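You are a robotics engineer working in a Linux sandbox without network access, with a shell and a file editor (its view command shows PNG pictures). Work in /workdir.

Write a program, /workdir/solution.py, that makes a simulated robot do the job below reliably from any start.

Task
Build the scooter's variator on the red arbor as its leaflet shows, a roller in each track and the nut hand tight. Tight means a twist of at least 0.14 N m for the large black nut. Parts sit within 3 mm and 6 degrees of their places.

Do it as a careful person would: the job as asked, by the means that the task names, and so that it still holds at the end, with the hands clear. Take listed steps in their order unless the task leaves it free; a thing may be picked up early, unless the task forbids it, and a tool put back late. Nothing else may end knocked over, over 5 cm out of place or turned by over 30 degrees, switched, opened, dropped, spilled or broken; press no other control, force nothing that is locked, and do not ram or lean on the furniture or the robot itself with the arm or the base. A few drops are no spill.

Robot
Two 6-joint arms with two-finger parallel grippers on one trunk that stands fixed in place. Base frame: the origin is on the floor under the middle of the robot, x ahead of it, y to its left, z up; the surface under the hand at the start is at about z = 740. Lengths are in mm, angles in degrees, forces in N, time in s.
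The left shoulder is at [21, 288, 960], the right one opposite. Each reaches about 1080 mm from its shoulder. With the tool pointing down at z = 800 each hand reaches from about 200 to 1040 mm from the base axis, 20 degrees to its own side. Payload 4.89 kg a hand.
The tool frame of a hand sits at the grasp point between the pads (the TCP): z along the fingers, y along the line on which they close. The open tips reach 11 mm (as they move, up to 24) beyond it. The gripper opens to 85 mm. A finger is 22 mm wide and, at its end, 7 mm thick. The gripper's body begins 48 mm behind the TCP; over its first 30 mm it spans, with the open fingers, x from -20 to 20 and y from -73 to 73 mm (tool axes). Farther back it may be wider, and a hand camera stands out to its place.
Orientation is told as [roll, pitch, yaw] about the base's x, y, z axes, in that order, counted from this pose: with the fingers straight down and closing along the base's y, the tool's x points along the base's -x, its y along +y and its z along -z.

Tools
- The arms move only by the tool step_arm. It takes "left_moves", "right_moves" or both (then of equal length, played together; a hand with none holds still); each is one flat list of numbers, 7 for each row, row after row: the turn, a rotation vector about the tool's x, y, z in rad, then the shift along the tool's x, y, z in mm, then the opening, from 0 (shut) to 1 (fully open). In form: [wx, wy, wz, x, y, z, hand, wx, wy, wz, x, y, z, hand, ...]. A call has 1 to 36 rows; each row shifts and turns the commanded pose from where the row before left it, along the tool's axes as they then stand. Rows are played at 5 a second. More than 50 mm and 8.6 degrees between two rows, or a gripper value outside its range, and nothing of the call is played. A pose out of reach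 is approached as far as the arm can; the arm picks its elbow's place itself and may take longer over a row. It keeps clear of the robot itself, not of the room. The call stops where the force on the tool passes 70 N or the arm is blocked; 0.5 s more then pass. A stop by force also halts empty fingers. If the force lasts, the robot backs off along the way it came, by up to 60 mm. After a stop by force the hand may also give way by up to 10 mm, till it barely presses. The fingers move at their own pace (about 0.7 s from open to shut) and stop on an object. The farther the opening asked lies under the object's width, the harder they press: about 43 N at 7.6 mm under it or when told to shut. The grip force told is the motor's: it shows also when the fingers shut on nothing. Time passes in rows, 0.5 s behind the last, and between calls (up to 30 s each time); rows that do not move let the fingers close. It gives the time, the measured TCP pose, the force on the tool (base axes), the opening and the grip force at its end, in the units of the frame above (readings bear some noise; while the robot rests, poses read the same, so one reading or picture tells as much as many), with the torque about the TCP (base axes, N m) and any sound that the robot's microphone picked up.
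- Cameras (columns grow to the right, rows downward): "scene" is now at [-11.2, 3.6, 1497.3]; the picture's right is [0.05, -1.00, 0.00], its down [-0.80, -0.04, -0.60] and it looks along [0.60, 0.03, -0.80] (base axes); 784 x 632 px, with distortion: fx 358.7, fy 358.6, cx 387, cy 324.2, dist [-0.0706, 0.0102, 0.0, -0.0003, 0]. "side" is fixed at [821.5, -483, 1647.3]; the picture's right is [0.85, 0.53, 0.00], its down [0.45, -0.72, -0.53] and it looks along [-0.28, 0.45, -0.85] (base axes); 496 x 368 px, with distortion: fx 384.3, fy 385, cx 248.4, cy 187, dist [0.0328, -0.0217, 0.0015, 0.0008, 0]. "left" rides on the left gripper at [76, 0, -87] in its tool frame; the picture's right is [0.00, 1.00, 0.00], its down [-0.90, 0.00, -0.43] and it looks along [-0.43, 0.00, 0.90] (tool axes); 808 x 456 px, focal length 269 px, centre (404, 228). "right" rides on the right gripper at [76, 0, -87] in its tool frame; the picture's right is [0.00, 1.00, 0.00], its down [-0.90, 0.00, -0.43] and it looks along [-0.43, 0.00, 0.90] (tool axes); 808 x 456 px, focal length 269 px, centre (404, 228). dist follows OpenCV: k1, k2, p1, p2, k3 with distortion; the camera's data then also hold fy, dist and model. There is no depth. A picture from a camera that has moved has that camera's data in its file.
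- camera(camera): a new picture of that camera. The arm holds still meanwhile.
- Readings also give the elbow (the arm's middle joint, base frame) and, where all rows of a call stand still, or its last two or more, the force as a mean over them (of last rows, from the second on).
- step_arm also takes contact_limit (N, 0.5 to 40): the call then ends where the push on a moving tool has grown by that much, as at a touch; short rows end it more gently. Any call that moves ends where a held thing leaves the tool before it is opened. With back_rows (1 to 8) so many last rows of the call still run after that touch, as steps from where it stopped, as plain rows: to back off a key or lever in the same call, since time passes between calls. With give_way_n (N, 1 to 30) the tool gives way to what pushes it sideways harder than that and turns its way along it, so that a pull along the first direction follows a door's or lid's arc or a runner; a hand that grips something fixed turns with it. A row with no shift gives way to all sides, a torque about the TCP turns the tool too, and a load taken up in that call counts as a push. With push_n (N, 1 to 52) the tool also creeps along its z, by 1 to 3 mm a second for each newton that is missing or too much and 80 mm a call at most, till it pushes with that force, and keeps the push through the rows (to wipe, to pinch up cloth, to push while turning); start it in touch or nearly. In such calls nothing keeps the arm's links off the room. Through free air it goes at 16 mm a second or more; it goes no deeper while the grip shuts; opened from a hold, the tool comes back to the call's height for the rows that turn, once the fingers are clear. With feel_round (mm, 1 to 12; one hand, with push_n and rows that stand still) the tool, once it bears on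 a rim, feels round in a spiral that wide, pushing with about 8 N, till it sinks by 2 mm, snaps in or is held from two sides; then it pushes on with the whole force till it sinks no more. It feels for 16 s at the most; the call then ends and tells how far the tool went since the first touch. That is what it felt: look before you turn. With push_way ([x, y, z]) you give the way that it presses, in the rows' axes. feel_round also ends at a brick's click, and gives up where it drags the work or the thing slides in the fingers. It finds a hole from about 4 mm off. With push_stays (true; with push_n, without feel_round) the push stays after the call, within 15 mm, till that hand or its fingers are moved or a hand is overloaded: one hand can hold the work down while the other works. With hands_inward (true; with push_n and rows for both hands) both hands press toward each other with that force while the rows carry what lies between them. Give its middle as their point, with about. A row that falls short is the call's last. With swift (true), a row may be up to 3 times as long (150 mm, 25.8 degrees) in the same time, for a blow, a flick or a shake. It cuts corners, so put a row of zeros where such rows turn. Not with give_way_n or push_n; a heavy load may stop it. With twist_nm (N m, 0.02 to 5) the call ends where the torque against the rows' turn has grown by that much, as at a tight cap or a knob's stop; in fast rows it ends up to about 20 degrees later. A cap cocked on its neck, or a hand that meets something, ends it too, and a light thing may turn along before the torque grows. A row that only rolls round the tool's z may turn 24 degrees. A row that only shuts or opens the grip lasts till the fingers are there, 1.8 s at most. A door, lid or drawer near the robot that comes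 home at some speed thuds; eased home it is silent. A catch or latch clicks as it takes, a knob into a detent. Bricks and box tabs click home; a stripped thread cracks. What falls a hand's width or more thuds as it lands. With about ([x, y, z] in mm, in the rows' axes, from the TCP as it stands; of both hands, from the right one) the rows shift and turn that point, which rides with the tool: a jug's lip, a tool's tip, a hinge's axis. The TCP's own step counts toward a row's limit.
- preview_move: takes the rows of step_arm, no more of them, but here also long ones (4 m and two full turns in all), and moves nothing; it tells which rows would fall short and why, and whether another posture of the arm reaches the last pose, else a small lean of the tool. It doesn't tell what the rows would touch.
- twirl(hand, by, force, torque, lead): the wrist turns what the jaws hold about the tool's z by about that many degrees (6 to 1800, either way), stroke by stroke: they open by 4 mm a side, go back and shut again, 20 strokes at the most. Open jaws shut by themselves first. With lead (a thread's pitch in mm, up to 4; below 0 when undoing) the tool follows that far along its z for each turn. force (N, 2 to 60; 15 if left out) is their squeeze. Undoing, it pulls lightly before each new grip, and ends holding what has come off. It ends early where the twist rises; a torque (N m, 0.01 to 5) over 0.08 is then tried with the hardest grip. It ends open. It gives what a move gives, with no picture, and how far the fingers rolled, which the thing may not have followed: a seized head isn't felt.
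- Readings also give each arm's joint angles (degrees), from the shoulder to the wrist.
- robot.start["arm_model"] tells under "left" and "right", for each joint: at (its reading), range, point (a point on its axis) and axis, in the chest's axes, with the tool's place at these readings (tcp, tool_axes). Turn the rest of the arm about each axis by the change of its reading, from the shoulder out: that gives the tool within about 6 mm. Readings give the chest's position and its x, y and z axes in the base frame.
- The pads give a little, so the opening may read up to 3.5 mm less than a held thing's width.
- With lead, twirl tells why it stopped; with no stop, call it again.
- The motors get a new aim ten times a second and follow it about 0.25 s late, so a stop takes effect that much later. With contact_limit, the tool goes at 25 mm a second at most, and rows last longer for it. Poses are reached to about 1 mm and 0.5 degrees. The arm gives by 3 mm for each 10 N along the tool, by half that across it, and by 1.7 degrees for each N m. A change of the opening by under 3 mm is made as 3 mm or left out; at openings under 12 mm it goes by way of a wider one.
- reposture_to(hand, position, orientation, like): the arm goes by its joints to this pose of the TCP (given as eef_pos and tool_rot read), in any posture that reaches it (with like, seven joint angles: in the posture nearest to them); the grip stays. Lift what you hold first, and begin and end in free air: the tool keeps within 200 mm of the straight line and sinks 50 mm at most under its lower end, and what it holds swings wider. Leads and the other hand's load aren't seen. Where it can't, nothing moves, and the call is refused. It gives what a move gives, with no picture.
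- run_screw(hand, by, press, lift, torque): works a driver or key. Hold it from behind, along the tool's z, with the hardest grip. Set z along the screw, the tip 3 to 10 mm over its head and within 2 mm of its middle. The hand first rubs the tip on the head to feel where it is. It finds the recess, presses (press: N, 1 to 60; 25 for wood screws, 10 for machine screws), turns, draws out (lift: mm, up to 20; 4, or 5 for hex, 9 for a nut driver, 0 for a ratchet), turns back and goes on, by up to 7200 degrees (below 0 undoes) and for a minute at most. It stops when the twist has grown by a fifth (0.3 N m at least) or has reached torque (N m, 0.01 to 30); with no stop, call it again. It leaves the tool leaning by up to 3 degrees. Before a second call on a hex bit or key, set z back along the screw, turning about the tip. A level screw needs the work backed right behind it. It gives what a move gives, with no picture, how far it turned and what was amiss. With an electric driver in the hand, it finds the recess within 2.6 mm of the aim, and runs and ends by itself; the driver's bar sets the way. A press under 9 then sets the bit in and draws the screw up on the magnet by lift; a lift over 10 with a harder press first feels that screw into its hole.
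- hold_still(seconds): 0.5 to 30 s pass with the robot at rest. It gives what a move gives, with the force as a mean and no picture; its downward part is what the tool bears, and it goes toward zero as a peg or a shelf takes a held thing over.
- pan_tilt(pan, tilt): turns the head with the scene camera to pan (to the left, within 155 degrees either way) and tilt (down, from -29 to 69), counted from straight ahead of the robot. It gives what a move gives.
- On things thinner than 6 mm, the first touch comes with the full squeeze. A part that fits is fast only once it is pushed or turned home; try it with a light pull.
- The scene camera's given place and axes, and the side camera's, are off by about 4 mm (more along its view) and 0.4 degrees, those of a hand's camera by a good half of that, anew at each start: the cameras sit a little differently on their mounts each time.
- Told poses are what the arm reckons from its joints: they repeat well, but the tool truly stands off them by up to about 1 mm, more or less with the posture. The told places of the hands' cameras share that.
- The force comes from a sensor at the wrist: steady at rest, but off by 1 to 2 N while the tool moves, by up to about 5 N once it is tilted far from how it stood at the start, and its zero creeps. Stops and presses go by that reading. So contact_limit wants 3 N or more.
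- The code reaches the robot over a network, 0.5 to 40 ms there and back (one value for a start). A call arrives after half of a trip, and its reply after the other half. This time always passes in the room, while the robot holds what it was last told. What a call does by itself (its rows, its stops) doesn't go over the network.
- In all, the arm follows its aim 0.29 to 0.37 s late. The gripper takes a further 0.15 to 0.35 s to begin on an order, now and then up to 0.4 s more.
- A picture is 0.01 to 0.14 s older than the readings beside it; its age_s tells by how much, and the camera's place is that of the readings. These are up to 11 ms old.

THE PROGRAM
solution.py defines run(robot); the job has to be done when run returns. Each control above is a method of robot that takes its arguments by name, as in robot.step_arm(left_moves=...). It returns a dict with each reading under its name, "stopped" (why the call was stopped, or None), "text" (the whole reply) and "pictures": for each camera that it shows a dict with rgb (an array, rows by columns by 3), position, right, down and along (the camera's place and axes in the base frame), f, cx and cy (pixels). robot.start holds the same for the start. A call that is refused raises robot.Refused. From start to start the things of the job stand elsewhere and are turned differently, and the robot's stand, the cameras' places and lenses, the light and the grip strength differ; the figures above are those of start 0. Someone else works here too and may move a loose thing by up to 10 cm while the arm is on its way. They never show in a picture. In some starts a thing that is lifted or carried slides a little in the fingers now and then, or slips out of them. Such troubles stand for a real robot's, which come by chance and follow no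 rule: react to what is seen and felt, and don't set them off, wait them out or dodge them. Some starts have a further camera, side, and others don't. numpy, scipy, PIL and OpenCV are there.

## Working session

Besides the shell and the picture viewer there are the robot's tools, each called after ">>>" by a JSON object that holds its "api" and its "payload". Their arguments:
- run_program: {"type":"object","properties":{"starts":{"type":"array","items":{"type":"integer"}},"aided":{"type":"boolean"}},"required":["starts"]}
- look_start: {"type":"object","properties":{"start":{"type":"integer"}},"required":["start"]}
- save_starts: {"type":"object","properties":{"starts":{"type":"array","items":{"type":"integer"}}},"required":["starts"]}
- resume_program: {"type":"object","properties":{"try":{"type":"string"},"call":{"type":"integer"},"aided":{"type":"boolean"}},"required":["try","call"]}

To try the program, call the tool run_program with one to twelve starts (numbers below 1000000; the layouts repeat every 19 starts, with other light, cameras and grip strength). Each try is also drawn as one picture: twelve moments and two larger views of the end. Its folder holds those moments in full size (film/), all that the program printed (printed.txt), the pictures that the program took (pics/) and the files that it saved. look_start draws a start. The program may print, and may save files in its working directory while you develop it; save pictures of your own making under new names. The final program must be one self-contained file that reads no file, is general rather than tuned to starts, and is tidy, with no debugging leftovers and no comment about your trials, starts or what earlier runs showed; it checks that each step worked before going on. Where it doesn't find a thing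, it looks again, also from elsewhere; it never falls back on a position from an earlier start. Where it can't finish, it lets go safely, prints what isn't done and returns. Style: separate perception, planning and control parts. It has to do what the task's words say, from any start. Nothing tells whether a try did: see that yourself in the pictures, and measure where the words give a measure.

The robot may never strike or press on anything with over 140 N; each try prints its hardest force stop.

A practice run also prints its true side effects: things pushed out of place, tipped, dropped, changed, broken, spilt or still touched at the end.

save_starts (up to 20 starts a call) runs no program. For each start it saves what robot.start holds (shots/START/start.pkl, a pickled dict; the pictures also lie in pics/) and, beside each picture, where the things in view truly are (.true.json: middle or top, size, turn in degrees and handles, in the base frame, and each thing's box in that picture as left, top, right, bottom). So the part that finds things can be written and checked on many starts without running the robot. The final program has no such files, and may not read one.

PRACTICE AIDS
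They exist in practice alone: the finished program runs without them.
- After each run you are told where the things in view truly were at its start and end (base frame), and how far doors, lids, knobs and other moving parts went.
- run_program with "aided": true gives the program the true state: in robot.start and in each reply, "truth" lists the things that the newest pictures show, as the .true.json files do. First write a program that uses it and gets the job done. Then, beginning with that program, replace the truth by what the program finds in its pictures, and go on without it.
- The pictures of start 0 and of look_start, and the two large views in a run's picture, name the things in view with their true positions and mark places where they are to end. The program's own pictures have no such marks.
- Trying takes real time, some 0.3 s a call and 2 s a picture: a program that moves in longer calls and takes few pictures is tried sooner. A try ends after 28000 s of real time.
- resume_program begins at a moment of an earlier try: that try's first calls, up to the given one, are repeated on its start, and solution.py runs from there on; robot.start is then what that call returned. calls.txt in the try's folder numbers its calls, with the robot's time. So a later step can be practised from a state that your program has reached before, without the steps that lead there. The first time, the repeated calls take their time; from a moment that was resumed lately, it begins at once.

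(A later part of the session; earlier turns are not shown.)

```bash
cd /workdir && cat src/e_plan.py
```

```text
# =============================================================================
# Planning: the leaflet, and how each part is held and put in
# =============================================================================

def spiral(*radii):
    return [(*(r * heading(a))[:2], 0) for r in radii for a in (0, 180, 90, 270, 45, 225, 135, 315)]


ANY_YAW = tuple(range(0, 360, 10))
BY_SIXTHS = tuple(range(0, 360, 60))
SIDEWAYS = [(0, y * s, 0) for y in (1.2, 2.4) for s in (1, -1)]
ROUND_RIB = [(x, y, 0) for x, y in ((-1, 0), (1, 0), (0, 1), (0, -1), (-1, 1.3), (-1, -1.3), (1, 1), (1, -1))]
ROUND_POST = spiral(1.2, 2.4)
NOTCH_SEARCH = [(0, 0, a) for a in (4, -4, 8, -8, 13, -13)] + ROUND_POST


@dataclass(frozen=True)
class Step:
    """One picture of the leaflet."""
    count: int            # how many of the part go on
    foot: float           # the height of its seat over the table
    tips: float           # how far over its foot the finger tips hold it
    width: float          # its width there
    yaws: tuple           # the hand's yaws against the part's that give this hold
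    enough: float         # how far short of its depth it may be let go
    nudges: list          # where to try when it catches: along the seat's x and y, and in yaw
    drop: float = 0.0     # how far over its seat it is let go
    squeeze: float = 8.0
    leeway: float = 1.0   # how much higher the tips may hold it
    flats: float = np.inf  # if it has eight facets there, its width across them


LEAFLET = {
    FACE: Step(1, 36.0, 28.0, 29.5, ANY_YAW, 12, ROUND_POST, squeeze=10, flats=28.6),
    SHIM: Step(1, 70.0, -2.5, 29.8, ANY_YAW, 12, ROUND_POST, drop=3, squeeze=5.5, leeway=4.5, flats=28.6),
    SLEEVE: Step(1, 72.0, 12.0, 22.6, ANY_YAW, 12, ROUND_POST, leeway=4, flats=22.2),
    CUP: Step(1, 71.4, 22.0, 35.6, BY_SIXTHS, 8, ROUND_POST),
    ROLLER: Step(6, 82.0, 9.5, 14.0, (0, 180), 1.6, SIDEWAYS, drop=3),
    PLATE: Step(1, 101.2, 4.5, 26.3, ANY_YAW, 2.5, NOTCH_SEARCH, flats=24.8),
    SLIDE: Step(3, 96.2, 9.5, 19.0, (0, 180), 2.5, ROUND_RIB),
    GEAR: Step(1, 112.6, 2.5, 55.5, ANY_YAW, 6, ROUND_POST),
    WASHER: Step(1, 122.6, -2.0, 26.2, ANY_YAW, 8, ROUND_POST, drop=3, squeeze=5.5, leeway=4.5, flats=25.0),
    NUT: Step(1, 125.7, 3.0, 19.0, BY_SIXTHS, 4, spiral(1.0, 2.0), drop=8.6, leeway=2),
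}
LARGE = (FACE, CUP, PLATE, GEAR)
TUMBLING = (SLEEVE, ROLLER, SLIDE, NUT)
THREAD_PITCH, HAND_TIGHT = 1.75, 0.28


class Stack:
    """The arbor, as each hand has measured it, and the parts that are on it."""

    def __init__(self, arbors):
        self.arbors = arbors
        self.parts = {shape: [] for shape in LEAFLET}

    @property
    def arbor(self):
        return self.arbors["left"]

    @property
    def things(self):
        return [self.arbor, *(thing for things in self.parts.values() for thing in things)]

    def has(self, thing):
        """Whether a thing takes up the room of one of its kind that is in its seat."""
        return any(np.linalg.norm(thing.place - other.place) < 14 for other in self.parts[thing.shape])

    def seats(self, shape, side):
        """All places of a kind of part, taken or not."""
        base, rest = self.arbors[side].point(0, 0, 0), shape.rests[0]
        z = base[2] + LEAFLET[shape].foot + rest.height
        if shape in (ROLLER, SLIDE):
            carrier, radius, angles = (CUP, 30.5, TRACKS) if shape is ROLLER else (PLATE, 43.1, RIBS)
            carrier = self.parts[carrier][0]
            return [Thing(shape, np.array([*(carrier.place + radius * heading(carrier.yaw + a))[:2], z]),
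                          turn("z", carrier.yaw + a) @ rest.axes) for a in angles]
        yaw = self.parts[CUP][0].yaw if shape is PLATE else self.arbor.yaw + 180
        return [Thing(shape, np.array([*base[:2], z]), turn("z", yaw))]

    def free_seats(self, shape, side):
        return [seat for seat in self.seats(shape, side)
                if all(apart(seat.place, thing.place) > 10 for thing in self.parts[shape])]


# =============================================================================
# Planning: reach and clearance
# =============================================================================

class Arm:
    """Where an arm's wrist lies for poses of its tool, and how well it reaches them."""

    def __init__(self, start, side):
        model, chest = start["arm_model"][side], np.array(start["chest axes"])
        points = np.array([*model["point"], model["tcp"]]) @ chest + start["chest position"]
        axes = np.array(model["axis"]) @ chest
        wrist = points[6] + axes[6] * ((points[5] - points[6]) @ axes[6])
        self.side, self.outward = side, 1 if side == "left" else -1
        self.pivot = points[0]
        self.span = sum(np.linalg.norm(np.cross(points[b] - points[a], axes[1])) for a, b in ((1, 3), (3, 4)))
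        self.offset = (wrist - self.pivot) @ axes[1]
        self.link = abs((wrist - points[4]) @ axes[5])
        self.hand = np.linalg.norm(wrist - points[7])
        self.unreached = []

    def posture(self, poses):
        """For each pose: the three joints of the wrist, the arm's bearing and the hand's twist against it."""
        axes = tool_axes(poses)
        wrist = poses[:, :3] - self.hand * axes[..., 2]
        away = (wrist - self.pivot)[:, :2]
        facing = bearing(away) - np.degrees(np.arcsin(np.clip(self.offset / np.linalg.norm(away, axis=1), -1, 1)))
        across = heading(facing + 90)
        ahead = unit(np.cross(axes[..., 2], across))
        twist = np.degrees(np.arctan2(-(axes[..., 0] * np.cross(ahead, axes[..., 2])).sum(axis=1),
                                      -(axes[..., 0] * ahead).sum(axis=1)))
        bend = wrist - self.link * ahead
        return np.stack([wrist, bend, bend - self.offset * across], axis=1), facing, twist

    def unwound(self, poses):
        """The poses, each with that count of its yaw which the wrist can turn to."""
        poses = np.array(poses, float)
        _, facing, twist = self.posture(poses)
        poses[:, 3] = facing + twist + wrap(poses[:, 3] - facing - twist)
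        return poses

    def reaches(self, poses):
        stretch = np.linalg.norm(self.posture(poses)[0][:, 2] - self.pivot, axis=1)
        return (stretch > 200) & (stretch < self.span - 12)

    def strain(self, poses):
        """A cost for each pose, endless if it is out of reach or too far on the other arm's side."""
        joints, _, twist = self.posture(poses)
        crossing = np.maximum(-self.outward * poses[:, 1],
                              -self.outward * joints[:, 0, 1] + np.maximum(330 - joints[:, 0, 0], 0))
        within = (np.abs(twist) < 164) & self.reaches(poses) & (crossing < 270)
        failures = sum((np.abs(poses - pose) < [40, 40, 100, 25, 25, 25]).all(axis=1) for pose in self.unreached)
        return np.where(within, (twist / 130) ** 2 + np.maximum(crossing, 0) / 150 + 8 * failures, np.inf)


@lru_cache
def hand_points(*widths):
    """Points on the finger pads, and on the rest of the hand with its camera, in the tool frame."""
    def filled(box, step):
        return box_corners(*(np.linspace(a, b, int(abs(b - a) / step) + 2) for a, b in box))

    boxes = [gripper_boxes(width) for width in widths]
    pads = [filled(box, 7) for b in boxes for box in (b[0], b[3])]
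    rest = [filled(box, 16) for b in boxes for box in (b[1], b[2], b[4], b[5])]
    rest += [filled(((22, 97), (-15, 15), (-115, -83)), 16), filled(((-22, 22), (-45, 45), (-100, -48)), 22)]
    rest += [circle(38, z, 14)[:, :3] for z in (-100, -135, -170, -205)]
    return np.vstack(pads), np.vstack(rest)


class Terrain:
    """Height maps of the table: one of the known things, and one with all else that may stand there."""

    def __init__(self, things, clutter):
        self.known = np.max([np.full(MAP_SIZE, TABLE, np.float32), *(thing.relief for thing in things)], axis=0)
        self.all = np.maximum(self.known, clutter).astype(np.float32)
        self.unsure = widened(clutter.astype(np.float32), 110) > TABLE + 70
        self.maps = {}

    def lack(self, poses, points, margin, wary):
        """How far each pose must rise for its points (in the base frame) to keep a margin to the sides."""
        if (margin, wary) not in self.maps:
            self.maps[margin, wary] = widened(self.all if wary else self.known, margin)
        if points.ndim == 2:
            points = poses[:, None, :3] + points @ np.swapaxes(tool_axes(poses), 1, 2)
        return (self.maps[margin, wary][cells(points)] - points[..., 2]).max(axis=1)

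    def wrist_lack(self, arm, poses, wary):
        return self.lack(poses, arm.posture(poses)[0] - 62 * UP, 56, wary)

    def headroom_lack(self, arm, poses, width, load=None):
        """How far each pose must rise to pass well clear of everything, with its load."""
        points = np.vstack([*hand_points(round(width)), *([] if load is None else [load.edges[::3]])])
        lack = np.maximum(self.lack(poses, points, 12, True) + 14, self.wrist_lack(arm, poses, True))
        return np.minimum(lack, TABLE + 300 - poses[:, 2])

    def crowding(self, arm, poses, opening, width):
        """A cost for gripping at each pose, endless if the hand would touch a known thing."""
        pads, rest = hand_points(round(opening), round(width))
        touches = ((self.lack(poses, pads, 2, False) > 0) | (self.lack(poses, rest, 4, False) > -2)
                   | (self.wrist_lack(arm, poses, False) > 0))
        cost = (1.5 * (self.lack(poses, pads, 4, False) > 0) + 0.7 * (self.lack(poses, pads, 8, False) > 0)
                + 1.0 * (self.lack(poses, rest, 12, False) > 0))
        for lack in (self.lack(poses, pads, 4, True), self.lack(poses, rest, 8, True), self.wrist_lack(arm, poses, True)):
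            cost = cost + np.maximum(lack, 0) / 12
        return np.where(touches, np.inf, cost)

    def levels(self, place):
        """The heights on which something near a place may rest."""
        heights = np.sort(self.known[np.linalg.norm(MAP - place[:2], axis=-1) < 9])
        groups = np.split(heights, np.flatnonzero(np.diff(heights) > 1.8) + 1)
        return [float(np.median(g)) for g in groups if len(g) > 0.15 * len(heights)]

    def in_sight(self, eyes, point, from_distance):
        """Whether each eye sees a point, leaving aside what is close to that point."""
        rays = unit(eyes - point)
        samples = point + rays[:, None] * np.arange(from_distance, 130, 3.0)[:, None]
        return (self.known[cells(samples)] < samples[..., 2]).all(axis=1)


def straight(start, goal, step):
    """The poses of a straight move, one for each row."""
    way = goal - start
    count = int(max(1, np.ceil(np.linalg.norm(way[:3]) / step), np.ceil(np.abs(way[3:]).sum() / 8)))
    return [start + way * (k + 1) / count for k in range(count)]


def hop(arm, terrain, start, goal, width, load):
    """A way that rises, passes over whatever lies between, and comes down on the goal; slow near tall unknown things."""
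    fine = np.array([start, *straight(start, goal, 8)])
    step = 18 if terrain.unsure[cells(fine[fine[:, 2] < TABLE + 220])].any() else 42 if load is None else 30
    lack = terrain.headroom_lack(arm, fine, width, load)
    if apart(start, goal) > 30:
        lack = np.maximum(lack, TABLE + (80 if load is None else 100) - fine[:, 2])
    needed = fine[:, 2] + np.maximum(lack, 0)
    along = np.linspace(0, max(apart(start, goal), 1), len(fine))
    fine[:, 2] = (needed - 0.8 * np.maximum(np.abs(along[:, None] - along) - step, 0)).max(axis=1)
    way = [start]
    for k, pose in enumerate(fine):
        if k in (0, len(fine) - 1) or len(straight(way[-1], fine[k + 1], step)) > 1:
            way += straight(way[-1], pose, step)
    return way[1:] + straight(way[-1], goal, step)


def route(arm, terrain, start, goal, width, load):
    """The way to a goal: over what lies between or, if that is tall, round it on the robot's side."""
    def effort(way):
        poses = np.array([start, *way])
        return np.linalg.norm(np.diff(poses[:, :3], axis=0), axis=1).sum() + 500 * (~arm.reaches(poses)).sum()

    ways = [hop(arm, terrain, start, goal, width, load)]
    if max(pose[2] for pose in ways[0]) > max(start[2], goal[2], TABLE + 170) + 10 or effort(ways[0]) > 1000:
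        for x in (780, 700, 620):
            corners = np.array([make_pose([min(p[0], x), p[1], max(p[2], TABLE + 100)], *p[3:]) for p in (start, goal)])
            corners[:, 2] += np.maximum(terrain.headroom_lack(arm, corners, width, load), 0)
            ways.append([pose for a, b in zip([start, *corners], [*corners, goal])
                         for pose in hop(arm, terrain, a, b, width, load)])
    return min(ways, key=effort)


def viewpoints(arm, terrain, point, now, count=2):
    """Poses from which the hand camera sees a point closely, from different sides, and their mean cost."""
    poses = arm.unwound([make_pose(point + 58 * UP, yaw) for yaw in range(0, 360, 15)])
    rise = np.maximum(terrain.headroom_lack(arm, poses, 85), 0)
    poses[:, 2] += rise
    eyes = poses[:, :3] + tool_axes(poses) @ [76, 0, -87]
    cost = rise / 25 + 0.5 * arm.strain(poses) + 6 * ~terrain.in_sight(eyes, point, 14)
    chosen, total = [], 0.0
    for _ in range(count):
        best = np.argmin(cost + np.abs(poses[:, 3] - (chosen[-1] if chosen else now)[3]) / 300)
        total += min(cost[best], 30)
        if np.isfinite(cost[best]):
            chosen.append(poses[best])
            cost = cost + 8 * (np.abs(wrap(poses[:, 3] - poses[best, 3])) < 88)
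    return chosen, total / count


# =============================================================================
# Planning: grasps
# =============================================================================

@dataclass
class Grasp:
    """A way to take a thing."""
    thing: Thing
    side: str
    pose: np.ndarray
    width: float
    opening: float
    cost: float
    flip: float = 0.0     # the turn that it gets if it is only put elsewhere
    press: float = 0.0    # how much deeper the hand then aims, to keep its tips on what a thin ring lies on


def poses_for(arm, hold, seat, period):
    """The poses that bring a held thing to a seat, turned by any multiple of a period (0: anyhow)."""
    turns = Rotation.from_euler("z", np.arange(0, 360, max(period, 10))[:, None], degrees=True).as_matrix()
    axes = turns @ seat.axes @ hold.axes.T
    angles = Rotation.from_matrix(axes @ TOOL_DOWN).as_euler("ZYX", degrees=True)
    return arm.unwound(np.hstack([seat.place - axes @ hold.place, angles]))


def seat_pose(arm, hold, seats):
    """The easiest pose that brings a held part to one of the seats, and that seat; or None."""
    period = 0 if hold.shape in (GEAR, NUT) else hold.shape.rests[0].period
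    options = [(cost, pose, seat) for seat in seats for poses in [poses_for(arm, hold, seat, period)]
               for cost, pose in zip(arm.strain(poses), poses) if np.isfinite(cost)]
    return min(options, key=lambda o: o[0])[1:] if options else None


def mounting_grasps(thing, arms, terrain):
    """The grasps with which a part can go straight on the arbor, best first."""
    step, grasps = LEAFLET[thing.shape], []
    if thing.lean > (7 if thing.shape in TUMBLING else 35):
        return grasps
    frame, thin = thing.axes @ thing.shape.rests[0].axes.T, step.tips < 0
    tcp = thing.place + frame[:, 2] * (step.tips - thing.shape.rests[0].height + tip_reach(step.width))
    angles = Rotation.from_matrix([frame @ turn("z", yaw) for yaw in step.yaws]).as_euler("ZYX", degrees=True)
    for arm, (slack, cost) in product(arms, ((10 if thing.shape is CUP or thin else 14, 0), (8, 1.2))):
        poses = arm.unwound([make_pose(tcp, *a) for a in angles])
        pads = hand_points(round(step.width + slack), round(step.width))[0]
        rise = np.clip(terrain.lack(poses, pads, 2, False) + 0.3, 0, step.leeway)
        poses[:, 2] += rise
        costs = cost + rise / 2 + arm.strain(poses) + terrain.crowding(arm, poses, step.width + slack, step.width)
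        grasps += [Grasp(thing, arm.side, pose, step.width, step.width + slack, c, press=thin * r)
                   for pose, c, r in zip(poses, costs, rise) if np.isfinite(c)]
    return sorted(grasps, key=lambda g: g.cost)


def off_flats(width, flats):
    """The angle by which fingers stand off two of a part's eight facets, from the width that they measure."""
    return 22.5 - float(np.degrees(np.arccos(min(max(width / flats, 1) * np.cos(np.radians(22.5)), 1))))


def flipped(thing, yaw, flip):
    return thing.moved(np.array([0, 0, 0, 0, flip, 0]), turn("z", yaw))


def moving_grasps(thing, arms, terrain):
    """The grasps with which a small part can be put elsewhere, and on the way set upright; best first."""
    grasps, thin = [], LEAFLET[thing.shape].tips < 0
    period = 90 if thing.shape is SLIDE or abs(thing.axes[2, 2]) < 0.9 else 60 if thing.shape is NUT else 15
    for angle in range(0, 360, 15):
        yaw, square = thing.yaw + angle, angle % period == 0
        width = float(np.ptp(thing.edges @ heading(yaw + 90)))
        skew = abs(np.sin(2 * np.arccos(np.clip(thing.axes[:, 2] @ heading(yaw + 90), -1, 1)))) + (not square)
        holds = [(pitch, 0, aside, abs(pitch) / 25 + abs(aside) / 2 + 12 * (thing.lean > 45))
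                 for pitch, aside in product((0, -20, 20, -35, 35, 50), (0, -2, 2, -5, 5, -8, 8))]
        holds += [(pitch, flip, 0, 0 if flipped(thing, yaw, flip).lean < 30 else 6) for pitch, flip in ((-35, 90), (55, -90))
                  if square and flipped(thing, yaw, flip).lean < thing.lean - 45]
        deepest = [moving_pose(thing, width, yaw, *hold[:3]) for hold in holds]
        for arm, (slack, more) in product(arms, ((14, 0), (8, 1.2))):
            poses = arm.unwound(deepest)
            pads = hand_points(round(width + slack), round(width))[0]
            poses[:, 2] += np.maximum(terrain.lack(poses, pads, 2, False) + (0.3 if thin else 1), 0)
            bite = tip_reach(width) - np.array([thing.seen_from(pose).place[2] for pose in poses])
            under_middle = thing.place[2] - poses[:, 2] - (pads @ tool_axes(poses)[:, 2].T).min(axis=0)
            shallow = np.maximum(0.8 - under_middle, 0)
            costs = (more + 6 * skew + (3 - bite) / 2 + 4 * (shallow > 0) + 2 * shallow + arm.strain(poses)
                     + terrain.crowding(arm, poses, width + slack, width))
            costs[(bite < -4) | (shallow > 4)] = np.inf
            grasps += [Grasp(thing, arm.side, pose, width, width + slack, cost + hold[3], hold[1], 2.5 * (thin or short > 0))
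                       for pose, cost, hold, short in zip(poses, costs, holds, shallow) if np.isfinite(cost)]
    return sorted(grasps, key=lambda g: g.cost)


def moving_pose(thing, width, yaw, pitch, flip, aside):
    """The pose for a deep hold with which the thing, once flipped, still reaches lower than the fingers."""
    pose = make_pose(thing.place, yaw, pitch)
    pose = shifted(pose, tool_axes(pose) @ [aside, 0, 3 - tip_reach(width)])
    if not flip:
        return pose
    new_up = -np.sign(flip) * heading(yaw)
    pads = pose[:3] + hand_points(round(width))[0] @ tool_axes(pose).T
    return shifted(pose, new_up * max((thing.edges @ new_up).min() - (pads @ new_up).min(), 0))


def table_pose(arm, terrain, places, hold, attitude, width):
    """The easiest pose that sets a held thing on the table at one of the places, in a given attitude.

    A thing that is left lying gets its top toward the robot, from where it can be set upright.
    """
    options = []
    for rank, place in enumerate(places):
        seat = replace(attitude, place=np.array([*place, TABLE + attitude.place[2] - attitude.foot]))
        poses = poses_for(arm, hold, seat, 0)
        costs = 0.3 * rank + arm.strain(poses) + terrain.crowding(arm, poses + [0, 0, 4, 0, 0, 0], width + 14, width)
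        costs += 2 * (hold.shape in ONE_WAY_UP) * (tool_axes(poses) @ hold.axes[:, 2])[:, 0]
        options += [(cost, pose) for cost, pose in zip(costs, poses) if np.isfinite(cost)]
    return min(options, key=lambda o: o[0])[1] if options else None


def free_places(survey, things, near):
    """Places on the bare table with room round them, away from the arbor; the best first."""
    room = depth_within(survey.bare & ~footprint(things))
    arbor = next(thing for thing in things if thing.shape is ARBOR)
    fair = (np.linalg.norm(MAP - arbor.place[:2], axis=-1) > 150) & (MAP[..., 0] < 850) & (np.abs(MAP[..., 1]) < 480)
    merit = 200 + np.minimum(room, 75) - np.linalg.norm(MAP - near[:2], axis=-1) / 8
    merit = (merit * (fair & (room > 35))).astype(np.float32)
    places = []
    while len(places) < 8 and merit.max() > 0:
        places.append(MAP[np.unravel_index(merit.argmax(), MAP_SIZE)])
        merit[np.linalg.norm(MAP - places[-1], axis=-1) < 70] = 0
    return places
```

```bash
cd /workdir && cat src/f_hand.py; cat dev_tail.py; cat x_drop.py; cat ed.py
```

```text
# =============================================================================
# Control: one hand
# =============================================================================

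TOUCHED, SLIPPED = "as much as was asked", "left the tool"
TWIST_REACHED, CAME_OFF = "torque asked for", "come off"


class Setback(Exception):
    """Something did not go as planned; a fresh look and another try may mend it."""


class Fall(Setback):
    """A part has fallen out of the fingers."""


class GiveUp(Exception):
    """The job cannot be finished."""


class Hand:
    """Moves one hand, keeps track of its commanded pose and of what it holds."""

    def __init__(self, robot, side):
        self.robot, self.side, self.reply = robot, side, robot.start
        self.arm = Arm(robot.start, side)
        self.aim = np.zeros(6)
        self.aim = self.pose
        self.opening = self.width
        self.mount, self.wood_hue = np.zeros(6), 0.0
        self.hold, self.held_width, self.first_view = None, 0.0, None

    @property
    def width(self):
        return self.reply[self.side + "_grip_width"]

    @property
    def pose(self):
        roll, pitch, yaw = self.reply[self.side + "_tool_rot"]
        return make_pose(self.reply[self.side + "_eef_pos"], self.aim[3] + wrap(yaw - self.aim[3]), pitch, roll)

    @property
    def held(self):
        return self.hold.carried_to(self.pose)

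    @property
    def grips(self):
        """Whether the fingers press on something as wide as what they are to hold."""
        return self.reply[self.side + "_grip_force"] > 4 and abs(self.width - self.held_width) < 3.5

    def play(self, way, **options):
        """Sends the poses of a way as rows; gives the reason if the call was stopped."""
        rows = []
        for a, b in zip([self.aim, *way], way):
            axes = tool_axes(a)
            rows += [*Rotation.from_matrix(axes.T @ tool_axes(b)).as_rotvec(), *((b - a)[:3] @ axes),
                     min(self.opening / 85, 1.0)]
        self.reply = self.robot.step_arm(**{self.side + "_moves": [float(v) for v in rows]}, **options)
        stop = self.reply["stopped"] or ""
        self.aim = way[-1]
        if stop:
            self.aim = at_height(self.aim, self.pose[2]) if TOUCHED in stop else self.arm.unwound([self.pose])[0]
        return stop

    def settle_aim(self):
        """Takes over where the tool has come to be, as far as that is beyond its usual play."""
        miss, play = self.pose - self.aim, np.array([0.9, 0.9, 0.9, 0.45, 0.45, 0.45])
        self.aim = self.aim + miss - np.clip(miss, -play, play)

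    def follow(self, way, **options):
        """Goes along a way in free air, or up to a touch if one is asked for; makes sure of its load."""
        trail = [self.aim]
        for first in range(0, len(way), 36):
            trail += way[first:first + 36]
            stop = self.play(way[first:first + 36], **options)
            strayed = np.abs(self.pose - self.aim).max() > 8
            if not options:
                self.settle_aim()
            if SLIPPED in stop or (self.hold and not self.grips):
                self.play([self.aim] * 3)
                if self.hold and self.grips:
                    raise Setback("a part has slid in the fingers")
                self.hold = None
                raise Fall("a part has slipped out of the fingers")
            if TOUCHED in stop:
                return
            if stop or strayed:
                self.arm.unreached.append(way[-1])
                self.back_off(trail)
                raise Setback(f"the {self.side} arm did not get there")

    def back_off(self, trail):
        """Goes a few rows back the way it came."""
        reached = int(np.argmin(np.linalg.norm(np.array(trail) - self.aim, axis=1)))
        back = [self.aim, *trail[max(reached - 5, 0):max(reached, 1)][::-1]]
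        self.play([pose for a, b in zip(back, back[1:]) for pose in straight(a, b, 20)][:36])
        self.settle_aim()

    def move(self, goal, step=30):
        self.follow(straight(self.aim, goal, step))

    def rise(self, by):
        self.move(shifted(self.aim, by * UP), 15)

    def line_up(self, goal):
        """Moves to a pose and takes out what the finger tips then stand off to the side."""
        self.move(goal)
        for _ in range(2):
            miss = (self.pose[:3] - goal[:3] + 22 * (tool_axes(self.pose) - tool_axes(goal))[:, 2]) * [1, 1, 0]
            if np.abs(miss).max() < 0.55:
                return
            self.aim = shifted(goal, miss)
            self.move(goal)

    def feel_down(self, z, step=3.0, limit=4.5):
        """Sinks to a height or till it touches, making sure of an early touch; tells by how much it fell short."""
        for push, left in ((limit, 0.0), (limit + 2.5, 6.0)):
            if self.aim[2] > z + left:
                self.follow(straight(self.aim, at_height(self.aim, z), step), contact_limit=push)
        return self.pose[2] - z

    def set_fingers(self, opening):
        self.opening = max(opening, 0.0)
        self.play([self.aim] * 3)

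    def pinch(self, width, squeeze, press):
        """Closes the fingers on a thing of a known width, aiming deeper by press; tells whether they hold it."""
        self.held_width = width
        if press:
            self.play([shifted(self.aim, -press * UP)])
        self.set_fingers(width - squeeze)
        held = self.grips
        self.held_width = self.width
        return held

    def let_go(self, slack):
        self.hold = None
        self.set_fingers(self.held_width + slack)

    def look(self):
        self.play([self.aim])
        picture = self.robot.camera(camera=self.side)["pictures"][self.side]
        return View(picture, self.pose, self.width, self.mount, self.wood_hue)

    def twirl(self, by, **options):
        """Turns what lies between the fingers; gives the reason if it stopped early."""
        self.hold = None
        self.reply = self.robot.twirl(hand=self.side, by=by, **options)
        self.aim, self.opening = self.arm.unwound([self.pose])[0], self.width
        return self.reply["stopped"] or ""


# ---- development only
import pickle, time, traceback, sys
np.set_printoptions(suppress=True,legacy='1.25',linewidth=200)
SPENT={};CALLS=[];LOG=[];TRACE=[];TRUTH={}
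def note(*a): TRACE.append('#%d '%len(LOG)+' '.join(str(x) for x in a))
class Recorder:
    def __init__(s,robot): s.robot=robot;s.start=robot.start;s.Refused=robot.Refused
    def __getattr__(s,name):
        def call(**kw):
            t0=time.time();r=getattr(s.robot,name)(**kw);SPENT[name]=SPENT.get(name,0)+time.time()-t0
            q={k:v for k,v in r.items() if k not in('text','pictures','arm_model')}
            if name=='camera': q['pictures']={k:{**p,'rgb':None} for k,p in r['pictures'].items()};TRUTH['now']=r.get('truth') or []
            else: q.pop('truth',None)
            LOG.append((name,kw,q))
            if r.get('stopped') and 'as much as was asked' not in r['stopped']: note('  STOP',r['stopped'][:110])
            return r
        return call
def show(x,truth=True):
    if isinstance(x,Thing):
        t=min(TRUTH.get('now') or [None],key=lambda t:t and np.linalg.norm(t['centre']-x.place))
        tt=''
        if truth and t and np.linalg.norm(t['centre']-x.place)<25: tt=' ~%s%s y%d t%d'%(t['name'][-9:],(x.place-t['centre']).round(1).tolist(),t['yaw'],t['tilt'])
        return '<%s %s y%.1f l%.1f s%.2f%s>'%(x.shape.name.split()[-1],x.place.round(1).tolist(),x.yaw,x.lean,x.support,tt)
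    if isinstance(x,Grasp): return '{%s %s w%.0f/%.0f c%.1f f%d}'%(x.side[0],x.pose.round(1).tolist()[:5],x.width,x.opening,x.cost,x.flip)
    if isinstance(x,Shape): return x.name.split()[-1]
    if isinstance(x,np.ndarray): return str(x.round(1).tolist())
    if isinstance(x,(list,tuple)): return '['+' '.join(show(y) for y in x)+']'
    if isinstance(x,float): return '%.1f'%x
    if isinstance(x,(View,Job,Hand,Stack)): return ''
    return str(x)
def traced(owner,name,args=True,extra=None):
    f=owner[name] if isinstance(owner,dict) else getattr(owner,name)
    def g(*a,**k):
        if args=='before': note(name,show(a[1:]))
        r=f(*a,**k)
        if args!='before': note(' ',name,show(a[1:2]) if args else '','->',show(r),extra(r,*a) if extra else '')
        return r
    if isinstance(owner,dict): owner[name]=g
    else: setattr(owner,name,g)
G=globals()
for n in('do_step','pick','put_down','survey_table'): traced(Job,n,'before')
traced(Job,'examine');traced(Job,'check_hold',False,lambda r,j:show(j.hand.held))
traced(Job,'find_fixtures',False,lambda r,j:show([*j.stack.arbors.values(),j.board,*j.loose])+show([h.mount for h in j.hands.values()]))
traced(Hand,'feel_down',True,lambda r,h,*a:'%s F%s w%.1f'%(show(h.pose),h.reply[h.side+'_force'],h.width))
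traced(Hand,'pinch',True,lambda r,h,*a:'%s w%.1f g%.1f F%s'%(a,h.width,h.reply[h.side+'_grip_force'],h.reply[h.side+'_force']) if not r else '')
traced(Hand,'twirl',True,lambda r,h,*a:'%s %s'%(show(h.pose),h.reply.get('fingers rolled')))
traced(G,'in_fingers',False,lambda r,t,v,*a:'w%.1f in tool %s'%(v.width,show(r.seen_from(v.pose).place)))
traced(G,'read_stack',False,lambda r,st,shape,vs,side:show(st.parts[shape]+(st.parts[CUP] if shape is ROLLER else st.parts[PLATE] if shape is SLIDE else [])))
_look=Hand.look
def look(s):
    v=_look(s);v.tag=(len(LOG),s.side,v.pose,v.width);v.hand=s;return v
Hand.look=look
def plain(x):
    if isinstance(x,View): return ('#view',*x.tag,x.hand.mount,x.hand.wood_hue)
    if isinstance(x,Thing): return ('#thing',x.shape.name,x.place,x.axes,x.support,x.evidence)
    if isinstance(x,Shape): return ('#shape',x.name)
    if isinstance(x,Stack): return ('#stack',plain(list(x.arbors.values())),plain(x.things[1:]))
    if isinstance(x,Survey): return None
    if isinstance(x,(list,tuple)): return [plain(y) for y in x]
    return x
def kept(name):
    f=G[name]
    def g(*a,**k):
        p=plain(a);r=f(*a,**k);CALLS.append((len(LOG),name,p,{n:plain(v) for n,v in k.items()},plain(r)));return r
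    G[name]=g
traced(G,'stray_on_stack',False)
traced(G,'propped',False);traced(G,'caught_on_post',False);traced(Survey,'fallen_part')
for n in('caught_on_post','stray_on_stack','propped','recognised','in_fingers','still_in_fingers','read_stack'): kept(n)
_sv=Survey.__init__
def _svi(s,views): _sv(s,views);CALLS.append((len(LOG),'Survey',[plain(views)],{},None))
Survey.__init__=_svi
_init=Setback.__init__
def _noted(s,*a): note('SETBACK',*a);_init(s,*a)
Setback.__init__=_noted
_run=run
def run(robot):
    t0=time.time();c0=time.process_time()
    try: _run(Recorder(robot))
    except Exception: print(traceback.format_exc()[-150:]);note(traceback.format_exc())
    finally:
        open('trace.txt','w').write('\n'.join(TRACE)+'\n')
        pickle.dump(({k:v for k,v in robot.start.items() if k!='pictures'},LOG,CALLS),open('log.pkl','wb'))
        print('calls',len(LOG),'real %.0f cpu %.0f'%(time.time()-t0,time.process_time()-c0),{k[:3]:round(v) for k,v in SPENT.items()},'setbacks',sum('SETBACK' in l for l in TRACE))

# ---- development only: lets parts fall on purpose
import random
DROP={'plan':None,'armed':False}
KINDS={FACE:.5,SHIM:0,SLEEVE:.4,CUP:.5,ROLLER:.22,PLATE:.5,SLIDE:.3,GEAR:.5,WASHER:.5,NUT:.6}
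_put_in=Job.put_in
def put_in(self):
    if DROP['plan'] is None:
        DROP['rng']=random.Random(str(self.hand.robot.start['left_eef_pos'])+SALT);DROP['plan']={}
    s=self.hand.hold.shape
    if DROP['plan'].get(s,0)<min(2,LEAFLET[s].count) and DROP['rng'].random()<KINDS[s]:
        DROP['plan'][s]=DROP['plan'].get(s,0)+1;DROP['armed']=True
    return _put_in(self)
Job.put_in=put_in
_play=Hand.play
def play(self,way,**o):
    if not DROP['armed']: return _play(self,way,**o)
    DROP['armed']=False
    k=DROP['rng'].randrange(0,max(sum(apart(p,way[-1])>35 for p in way),1));way=(list(way)+[way[-1]]*3)[:min(k+4,36)];rows=[]
    for i,(a,b) in enumerate(zip([self.aim,*way],way)):
        axes=tool_axes(a)
        rows+=[*Rotation.from_matrix(axes.T@tool_axes(b)).as_rotvec(),*((b-a)[:3]@axes),(self.opening if i<k else self.held_width+4)/85]
    self.reply=self.robot.step_arm(**{self.side+'_moves':[float(v) for v in rows]});self.aim=way[-1]
    self.opening,op=self.held_width+4,self.opening;_play(self,[self.aim]*2);self.opening=op
    note('DROP',self.hold.shape.name,k,show(self.pose));print('drop',self.hold.shape.name.split()[-1],end='; ')
    return 'left the tool'
Hand.play=play
SALT='b'
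class F:
    def __init__(s,k):
        import glob
        s.n=glob.glob('src/%s_*.py'%k)[0] if len(k)==1 else k
    @property
    def t(s): return open(s.n).read()
    def rep(s,a,b):
        t=s.t;assert t.count(a)==1,(t.count(a),a);open(s.n,'w').write(t.replace(a,b));return s
    def between(s,a,b,new):
        t=s.t;assert t.count(a)==1,(t.count(a),a);i=t.index(a);j=t.index(b,i+1) if b else len(t);open(s.n,'w').write(t[:i]+new+t[j:]);return s
A,B,C,D,E,H,G=(F(k) for k in 'abcdefg');T=F('dev_tail.py')
```

```bash
cd /workdir && cat src/g_job.py
```

```text
# =============================================================================
# Control: the job
# =============================================================================

SURVEY_HEIGHT = TABLE + 300
SURVEY_ROWS = {"left": (150, 380), "right": (-100, -320)}
ARBOR_ROOM = 125


class Job:
    """Finds the parts and puts them on the arbor, checking each step."""

    def __init__(self, robot):
        self.hands = {side: Hand(robot, side) for side in SIDES}
        self.hand = self.hands["right"]
        self.survey = self.stack = self.board = None
        self.clutter = np.zeros(MAP_SIZE, np.float32)
        self.surveys = 0
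        self.loose = []            # the parts that lie about
        self.dead_ends = []        # spots that have proved to be no part
        self.mistaken = []         # the last places at which a large part was not found on a close look
        self.blocked = []          # grasps that met something or did not hold
        self.last_place = None     # where a missing part was last
        self.unchecked = False     # whether the stack may have changed since it was last looked at
        self.tight = False

    # ---- what is known

    @property
    def things(self):
        return [*self.stack.things, self.board, *self.loose]

    def terrain(self, without=None):
        return Terrain([thing for thing in self.things if thing and thing is not without], self.clutter)

    def missing(self, shapes=LEAFLET):
        return [shape for shape in shapes
                if sum(thing.shape is shape for thing in self.loose + self.stack.things) < LEAFLET[shape].count]

    # ---- getting about

    def travel(self, goal, opening=None):
        hand = self.hand
        width = max(hand.width, opening or 0)
        way = route(hand.arm, self.terrain(), hand.aim, goal, width, hand.hold)
        if opening is not None and hand.aim[2] < way[0][2] - 1:
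            hand.follow(way[:1])
            way = way[1:]
        hand.opening = hand.opening if opening is None else opening
        hand.follow(way)

    def park(self):
        hand = self.hand
        rest = make_pose([430, 520 * hand.arm.outward, TABLE + 360])
        if apart(hand.aim, rest) > 5:
            if self.stack:
                self.travel(rest)
            else:
                hand.move(at_height(hand.aim, max(hand.aim[2], SURVEY_HEIGHT)))
                hand.move(rest, 42)

    def use(self, side):
        """Makes a hand the working one, with the other out of its way."""
        if side != self.hand.side:
            self.park()
            self.hand = self.hands[side]
        return self.hand

    def look_round(self, point, count=2):
        """Close pictures of a point from several sides, by the working hand unless the other sees it better."""
        terrain, views = self.terrain(), []
        plans = {side: viewpoints(hand.arm, terrain, point, hand.aim, count) for side, hand in self.hands.items()}
        hand = self.use(min(SIDES, key=lambda side: plans[side][1] + 0.6 * (side != self.hand.side)))
        for pose in plans[hand.side][0]:
            self.travel(pose, opening=85)
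            views.append(hand.look())
        return views

    # ---- finding things

    def survey_table(self):
        """Pictures of the whole table from high above, each time from somewhat other places."""
        dx, dy, yaw = [(0, 0, 0), (-70, 60, 20), (-35, -70, -20), (-100, 0, 0)][self.surveys % 4]
        views = []
        for side in sorted(SIDES, key=lambda s: s != self.hand.side):
            hand, own = self.use(side), []
            for k, y in enumerate(SURVEY_ROWS[side][::-1]):
                for x in (480, 660, 840)[::1 - 2 * k]:
                    pose = make_pose([x + dx, y + dy, SURVEY_HEIGHT], yaw)
                    if self.stack and not own:
                        self.travel(pose, opening=85)
                    hand.opening = 85
                    hand.move(pose, 42)
                    own.append(hand.look())
            if not self.stack:
                hand.mount = mount_from_pads(own[:3])
                for view in own:
                    view.remount(hand.mount)
            views.append((hand, own))
        self.survey = Survey([view for _, own in views for view in own])
        self.surveys += 1
        for hand, own in views:
            hand.wood_hue = float(np.median([view.wood_hue for view in own]))

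    def find_fixtures(self):
        """Finds the arbor and the roller board, and measures the arbor and the camera of each hand."""
        for _ in range(4):
            self.survey_table()
            arbor = self.survey.arbor()
            self.board = self.survey.board()
            if arbor and self.board:
                break
        else:
            raise GiveUp("the arbor or the roller board was not found")
        self.stack = Stack({side: arbor for side in SIDES})
        self.last_place = arbor.place
        self.add_large_parts()
        for side in sorted(SIDES, key=lambda s: s != self.hand.side):
            hand, views = self.use(side), []
            for yaw in (-110, 0, 110):
                self.travel(hand.arm.unwound([make_pose(arbor.point(0, 0, ARBOR.height + 26), yaw)])[0], opening=85)
                views.append(hand.look())
            rough = located(ARBOR, views, arbor.place, TABLE, 8)
            hand.mount, self.stack.arbors[side] = mount_and_arbor(views, hand.mount, rough)
        if apart(*(arbor.place for arbor in self.stack.arbors.values())) > 3:
            raise GiveUp("the two hands do not agree on where the arbor is")

    def add_large_parts(self):
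        fits = self.survey.large_parts(self.missing(LARGE), self.things)
        for shape in self.missing(LARGE):
            if self.surveys > 1:
                fits.append(self.survey.fallen_part(shape, self.things, self.last_place))
            found = best_of([t for t in fits if t.shape is shape
                             and (t.support > 0.55 or all(apart(t.place, p) > 8 for p in self.mistaken))], 0.28)
            self.loose += [found] if found else []
        self.clutter = self.survey.clutter(self.things)

    def examine(self, place, shapes, without=None):
        """Looks closely at a place for one of the shapes."""
        levels = self.terrain(without).levels(place)
        views = self.look_round(np.array([place[0], place[1], max(levels) + 8]))
        covers = [thing for thing in self.things
                  if thing is not without and thing.shape is not BOARD and apart(thing.place, place) < 130]
        if not views:
            return None
        return (recognised(shapes, views, place, levels, covers, former=without)
                or propped(shapes if without else self.missing(shapes), views, place, levels, covers))

    def add_small_parts(self, patience=8):
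        """Looks at the survey's spots, the most promising first, till no small part is missing."""
        pegs = [self.board.point(*peg) for peg in PEGS]
        spots = self.survey.small_spots(self.things)
        if self.missing((SHIM, WASHER)):
            spots = [spot for spot in spots if all(apart(spot.place, peg) > 20 for peg in pegs)]
            spots += [Spot(peg[:2], np.array(HUES[WASHER]), 4.0) for peg in pegs]
        while patience and (wanted := self.missing(HUES)):
            spot = max((s for s in spots if any(s.hue_gap(shape) < 0.7 for shape in wanted)),
                       key=lambda s: self.promise(s, wanted), default=None)
            if spot is None:
                break
            spots.remove(spot)
            self.dead_ends.append(spot.place)
            on_peg = any(apart(spot.place, peg) < 1 for peg in pegs)
            thing = self.examine(spot.place, (SHIM, WASHER) if on_peg else [s for s in HUES if spot.hue_gap(s) < 0.7])
            if thing and thing.shape in wanted and all(apart(thing.place, t.place) > 10 for t in self.loose):
                self.dead_ends.pop()
                self.loose.append(thing)
                spots = [s for s in spots if apart(s.place, thing.place) > 14]
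            else:
                patience -= 1
        if not self.missing(HUES):
            self.dead_ends += [s.place for s in spots if not self.failures_at(s.place)]
        self.clutter = self.survey.clutter(self.things)

    def promise(self, spot, wanted):
        return (spot.merit - 2.5 * min(spot.hue_gap(shape) for shape in wanted)
                - apart(spot.place, self.last_place) / 500 - apart(spot.place, self.hand.aim) / 1000
                - 1.5 * self.failures_at(spot.place))

    def failures_at(self, place):
        return sum(apart(place, other) < 12 for other in self.dead_ends)

    def search(self):
        self.survey_table()
        self.add_large_parts()
        self.add_small_parts()

    def take_stock(self):
        """Finds all the parts before any is covered by the stack."""
        if self.surveys == 1:
            self.add_small_parts(patience=4)
            if self.missing():
                self.search()

    def inspected(self, thing):
        """Measures a loose part anew."""
        found = self.examine(thing.place, [thing.shape], without=thing)
        self.loose.remove(thing)
        if found is None or self.stack.has(found):
            if thing.shape in LARGE:
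                self.mistaken = [*self.mistaken[-1:], thing.place]
            else:
                self.last_place = thing.place
            raise Setback(f"the {thing.shape.name} is not where it was")
        self.loose.append(found.plain())
        return self.loose[-1]

    # ---- taking and putting down

    def untried(self, grasps):
        """The grasps unlike any that has failed, those of the working hand being preferred."""
        def fresh(g):
            return all(apart(g.pose, b.pose) > 6 or np.abs(wrap(g.pose[3:] - b.pose[3:])).max() > 16
                       or abs(g.width - b.width) > 2 for b in self.blocked)
        return sorted(filter(fresh, grasps), key=lambda g: g.cost + 0.7 * (g.side != self.hand.side))

    def take_hold(self, grasp):
        """Closes the fingers; if they meet the corners of a faceted part, it takes that by its flats instead."""
        hand, step = self.hand, LEAFLET[grasp.thing.shape]
        held = hand.pinch(grasp.width, step.squeeze, grasp.press)
        if held and abs(grasp.thing.seen_from(hand.pose).axes[2, 2]) > 0.98:
            first, angle = hand.aim, off_flats(hand.width, step.flats)
            poses = np.array([rolled(grasp.pose, by) for by in (-angle, angle)])
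            costs = hand.arm.strain(poses) + self.terrain(grasp.thing).crowding(hand.arm, poses, grasp.opening, grasp.width)
            for cost, by in sorted(zip(costs, (-angle, angle))):
                if hand.width > step.flats + 0.7 and np.isfinite(cost):
                    hand.set_fingers(grasp.opening)
                    hand.move(rolled(first, by))
                    held = hand.pinch(grasp.width, step.squeeze, 0)
        return held

    def pick(self, grasp):
        hand, thing = self.use(grasp.side), grasp.thing
        self.travel(shifted(grasp.pose, 42 * UP), opening=grasp.opening)
        covers = [t for t in self.things if t is not thing and t.shape is not BOARD and apart(t.place, thing.place) < 130]
        now = refined(thing, [hand.look()], [0.7, 0.7, 0.1, 0.1, 0.1, 1], covers=covers, reaches=(2, 1.5))
        if now.support < 0.3:
            self.blocked.append(grasp)
            raise Setback(f"the {thing.shape.name} is not to be seen under the hand")
        goal = shifted(grasp.pose, now.place - thing.place)
        hand.line_up(at_height(goal, hand.aim[2]))
        if hand.feel_down(goal[2]) > 2.5 or not self.take_hold(grasp):
            hand.set_fingers(grasp.opening)
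            hand.rise(40)
            self.blocked.append(grasp)
            raise Setback(f"the fingers did not get hold of the {thing.shape.name}")
        view = hand.first_view = hand.look()
        twist = 0 if thing.shape is PLATE else view.pose[3] - goal[3]
        hand.hold = in_fingers(replace(now, axes=thing.axes), view, twist).seen_from(view.pose)
        self.loose.remove(thing)
        self.last_place = thing.place
        hand.rise(thing.shape.height if thing.foot > TABLE + 30 else 20)

    def check_hold(self):
        """Looks at the carried part; tells how far it has slid and swung in the fingers."""
        hand = self.hand
        view, before = hand.look(), hand.hold
        hand.hold = still_in_fingers(hand.held, view, hand.first_view).seen_from(view.pose)
        return float(np.linalg.norm(hand.hold.place - before.place)), slant(hand.hold.axes[:, 2] @ before.axes)

    def put_down(self, flip=0.0):
        """Sets the held part on a free place of the table."""
        hand = self.hand
        attitude = flipped(hand.held, hand.pose[3], flip)
        places = free_places(self.survey, self.things, hand.aim)
        for way_up in (attitude.settled(), attitude):
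            goal = table_pose(hand.arm, self.terrain(), places, hand.hold, way_up, hand.held_width)
            if goal is not None:
                break
        else:
            raise GiveUp(f"there is no room to put the {hand.hold.shape.name} down")
        self.last_place = goal
        self.travel(shifted(goal, 22 * UP))
        hand.feel_down(goal[2] - 3, step=2.0, limit=3.5)
        self.loose.append(hand.held)
        hand.let_go(14)
        hand.rise(35)
        return self.loose[-1]

    def move_aside(self, thing):
        """Brings a small part, just measured, to a free place and, if it can, upright."""
        arms = [hand.arm for hand in self.hands.values()]
        grasps = self.untried(moving_grasps(thing, arms, self.terrain(thing)))
        if not grasps:
            self.blocked.clear()
            raise Setback(f"there is no way to take the {thing.shape.name}")
        self.pick(grasps[0])
        return self.put_down(grasps[0].flip)

    def small_parts_near(self, place, within, without=None):
        near = [t for t in self.loose if t.shape not in LARGE and t is not without and apart(t.place, place) < within]
        return sorted(near, key=lambda t: apart(t.place, place))

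    def clear_arbor(self):
        """Takes away the small parts that the pulley face would cover or put out of reach."""
        while near := [t for t in self.small_parts_near(self.stack.arbor.place, ARBOR_ROOM)
                       if t.shape in (SLIDE, SLEEVE, NUT) or apart(t.place, self.stack.arbor.place) < 90]:
            self.move_aside(self.inspected(near[-1]))

    def take(self, shape):
        """Picks up a part so that it can go on the arbor, first making room or setting it upright."""
        for _ in range(3):
            if any(thing.shape is shape for thing in self.loose):
                break
            self.search()
        else:
            raise GiveUp(f"no {shape.name} was found")
        thing = min((t for t in self.loose if t.shape is shape), key=lambda t: apart(t.place, self.stack.arbor.place))
        arms = {side: hand.arm for side, hand in self.hands.items()}
        for _ in range(6):
            thing = self.inspected(thing)
            on_top = self.small_parts_near(thing.place, shape.radius) if shape in LARGE else []
            grasp = next((g for g in self.untried(mounting_grasps(thing, arms.values(), self.terrain(thing)))
                          if seat_pose(arms[g.side], thing.seen_from(g.pose), self.stack.free_seats(shape, g.side))), None)
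            if on_top:
                self.move_aside(self.inspected(on_top[0]))
            elif grasp and (grasp.cost < 6 or shape not in TUMBLING):
                return self.pick(grasp)
            elif shape in (FACE, CUP, PLATE):
                self.blocked.clear()
                raise Setback(f"there is no way to take the {shape.name}")
            else:
                thing = self.move_aside(thing)
        raise Setback(f"the {shape.name} could not be set ready")

    # ---- building

    def over_seat(self):
        """The held part's seat, the pose at which it is let go, and the one from which it is lowered."""
        hand = self.hand
        shape, tip = hand.hold.shape, self.stack.arbors[hand.side].point(0, 0, ARBOR.height)
        found = seat_pose(hand.arm, hand.hold, self.stack.free_seats(shape, hand.side))
        if found is None:
            raise Setback(f"the {shape.name} cannot be brought to its seat as it is held")
        goal, seat = found
        above = 24 if shape in (ROLLER, SLIDE) else tip[2] + 8 - seat.foot
        return seat, at_height(goal, max(goal[2] + LEAFLET[shape].drop, tip[2] - 46)), shifted(goal, above * UP)

    def lower_in(self, seat, goal):
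        """Feels the held part down to its depth, trying round about wherever it catches."""
        hand, step = self.hand, LEAFLET[seat.shape]
        centre, least, nudges = goal, np.inf, []
        pace = 2.0 if seat.shape in (ROLLER, SLIDE, PLATE, NUT) else 3.5
        go_aside = hand.line_up if seat.shape in (ROLLER, SLIDE) else hand.move
        while (short := hand.feel_down(goal[2], pace)) > step.enough:
            if short < least - 4:
                centre, least, nudges = hand.aim, short, list(step.nudges)
            if not nudges:
                raise Setback(f"the {seat.shape.name} does not go in")
            x, y, yaw = nudges.pop(0)
            hand.move(at_height(hand.aim, centre[2] + 4))
            go_aside(shifted(centre, turn("z", seat.yaw) @ [x, y, 4]) + [0, 0, 0, yaw, 0, 0])

    def screw_nut_on(self):
        for _ in range(4):
            if TWIST_REACHED in self.hand.twirl(900, force=20, torque=HAND_TIGHT, lead=THREAD_PITCH):
                self.tight = True
                return

    def screw_nut_off(self, nut):
        """Takes a nut that sits badly off the thread again."""
        hand = self.hand
        grasps = mounting_grasps(replace(nut, axes=turn("z", nut.yaw)), [hand.arm], self.terrain(nut))
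        if not grasps:
            raise GiveUp("the nut sits badly and is out of reach")
        self.tight, self.unchecked = False, True
        self.travel(shifted(grasps[0].pose, 30 * UP), opening=grasps[0].opening)
        hand.feel_down(grasps[0].pose[2])
        self.loose.remove(nut)
        if any(CAME_OFF in hand.twirl(-900, force=20, torque=1.0, lead=-THREAD_PITCH) for _ in range(4)):
            hand.pinch(LEAFLET[NUT].width, LEAFLET[NUT].squeeze, 0)
            hand.hold = grasps[0].thing.seen_from(grasps[0].pose)
        hand.rise(30)

    def put_in(self):
        """Brings the held part to its seat and lets it go there."""
        hand = self.hand
        shape, self.unchecked = hand.hold.shape, True
        self.last_place = self.stack.arbor.place
        self.travel(self.over_seat()[2])
        slid, swung = self.check_hold()
        if slid > 4 or swung > 6:
            raise Setback(f"the {shape.name} has slid in the fingers")
        seat, goal, above = self.over_seat()
        hand.line_up(above)
        try:
            self.lower_in(seat, goal)
            if shape is NUT:
                self.screw_nut_on()
            else:
                hand.let_go(5.5 if shape is ROLLER else 8 if shape is SLIDE else 11)
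        finally:
            hand.move(at_height(hand.aim, above[2] + 5), 12)

    def note_fall(self, shape):
        """Notes where a part fell; if a large one may hang on the post, it looks for that from a safe height."""
        self.last_place = self.hand.pose
        if shape in self.missing(LARGE) and apart(self.last_place, self.stack.arbor.place) < 90:
            views = self.look_round(self.stack.arbor.point(0, 0, ARBOR.height + shape.height - 20), 3)
            if caught := caught_on_post(self.stack, shape, views):
                self.loose.append(caught)
                self.unchecked = False

    def check_stack(self, shape):
        """Looks which seats of a kind of part are taken; if a part is amiss, it looks again from all sides."""
        middle = self.stack.arbor.point(0, 0, LEAFLET[shape].foot + 10)
        elsewhere = [t for t in self.loose if t.shape is not shape or t.foot < TABLE + 45]
        for count in (2, 4):
            views = self.look_round(middle, count)
            astray = read_stack(self.stack, shape, views, self.hand.side)
            self.loose = list(elsewhere)
            if sum(t.shape is shape for t in self.things) == LEAFLET[shape].count and not astray:
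                break
        else:
            stray = best_of([t for t in (*astray, stray_on_stack(self.stack, shape, views, self.hand.side)) if t], 0)
            if stray and self.missing([shape]):
                self.loose.append(stray)
        self.unchecked = False

    def do_step(self, shape):
        """Puts all parts of one kind on the arbor; after a setback it looks again and goes on from there."""
        setbacks, fallen = 0, False
        while True:
            try:
                if self.hand.hold:
                    self.put_down()
                if fallen:
                    self.note_fall(shape)
                    fallen = False
                if self.unchecked:
                    self.check_stack(shape)
                if len(self.stack.parts[shape]) == LEAFLET[shape].count:
                    return
                if shape is PLATE and setbacks:
                    self.unchecked = True
                    self.do_step(ROLLER)
                if shape is FACE:
                    self.take_stock()
                    self.clear_arbor()
                if shape is NUT and (on_thread := self.small_parts_near(self.stack.arbor.place, 5)):
                    self.screw_nut_off(on_thread[0])
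                else:
                    self.take(shape)
                    self.put_in()
            except Setback as why:
                setbacks, fallen = setbacks + 1, fallen or isinstance(why, Fall)
                if setbacks > 7 + LEAFLET[shape].count:
                    raise GiveUp(str(why)) from why

    def build(self):
        self.park()
        self.hand = self.hands["left"]
        self.find_fixtures()
        for shape in LEAFLET:
            self.do_step(shape)

    def finish(self):
        """Puts down what is still held, and takes the hands away."""
        for action in (lambda: self.hand.hold and self.put_down(), self.park):
            try:
                action()
            except (Setback, GiveUp) as why:
                print("While clearing up:", why)

    def undone(self):
        left = [shape.name for shape, step in LEAFLET.items()
                if not self.stack or len(self.stack.parts[shape]) < step.count]
        return left + ([] if self.tight else ["tightening the nut"])


def run(robot):
    job = Job(robot)
    try:
        job.build()
    except (GiveUp, Setback, robot.Refused) as why:
        print("Stopped:", why)
    job.finish()
    print("Not done: " + ", ".join(job.undone()) if job.undone() else "The variator is built and its nut is hand tight.")
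```

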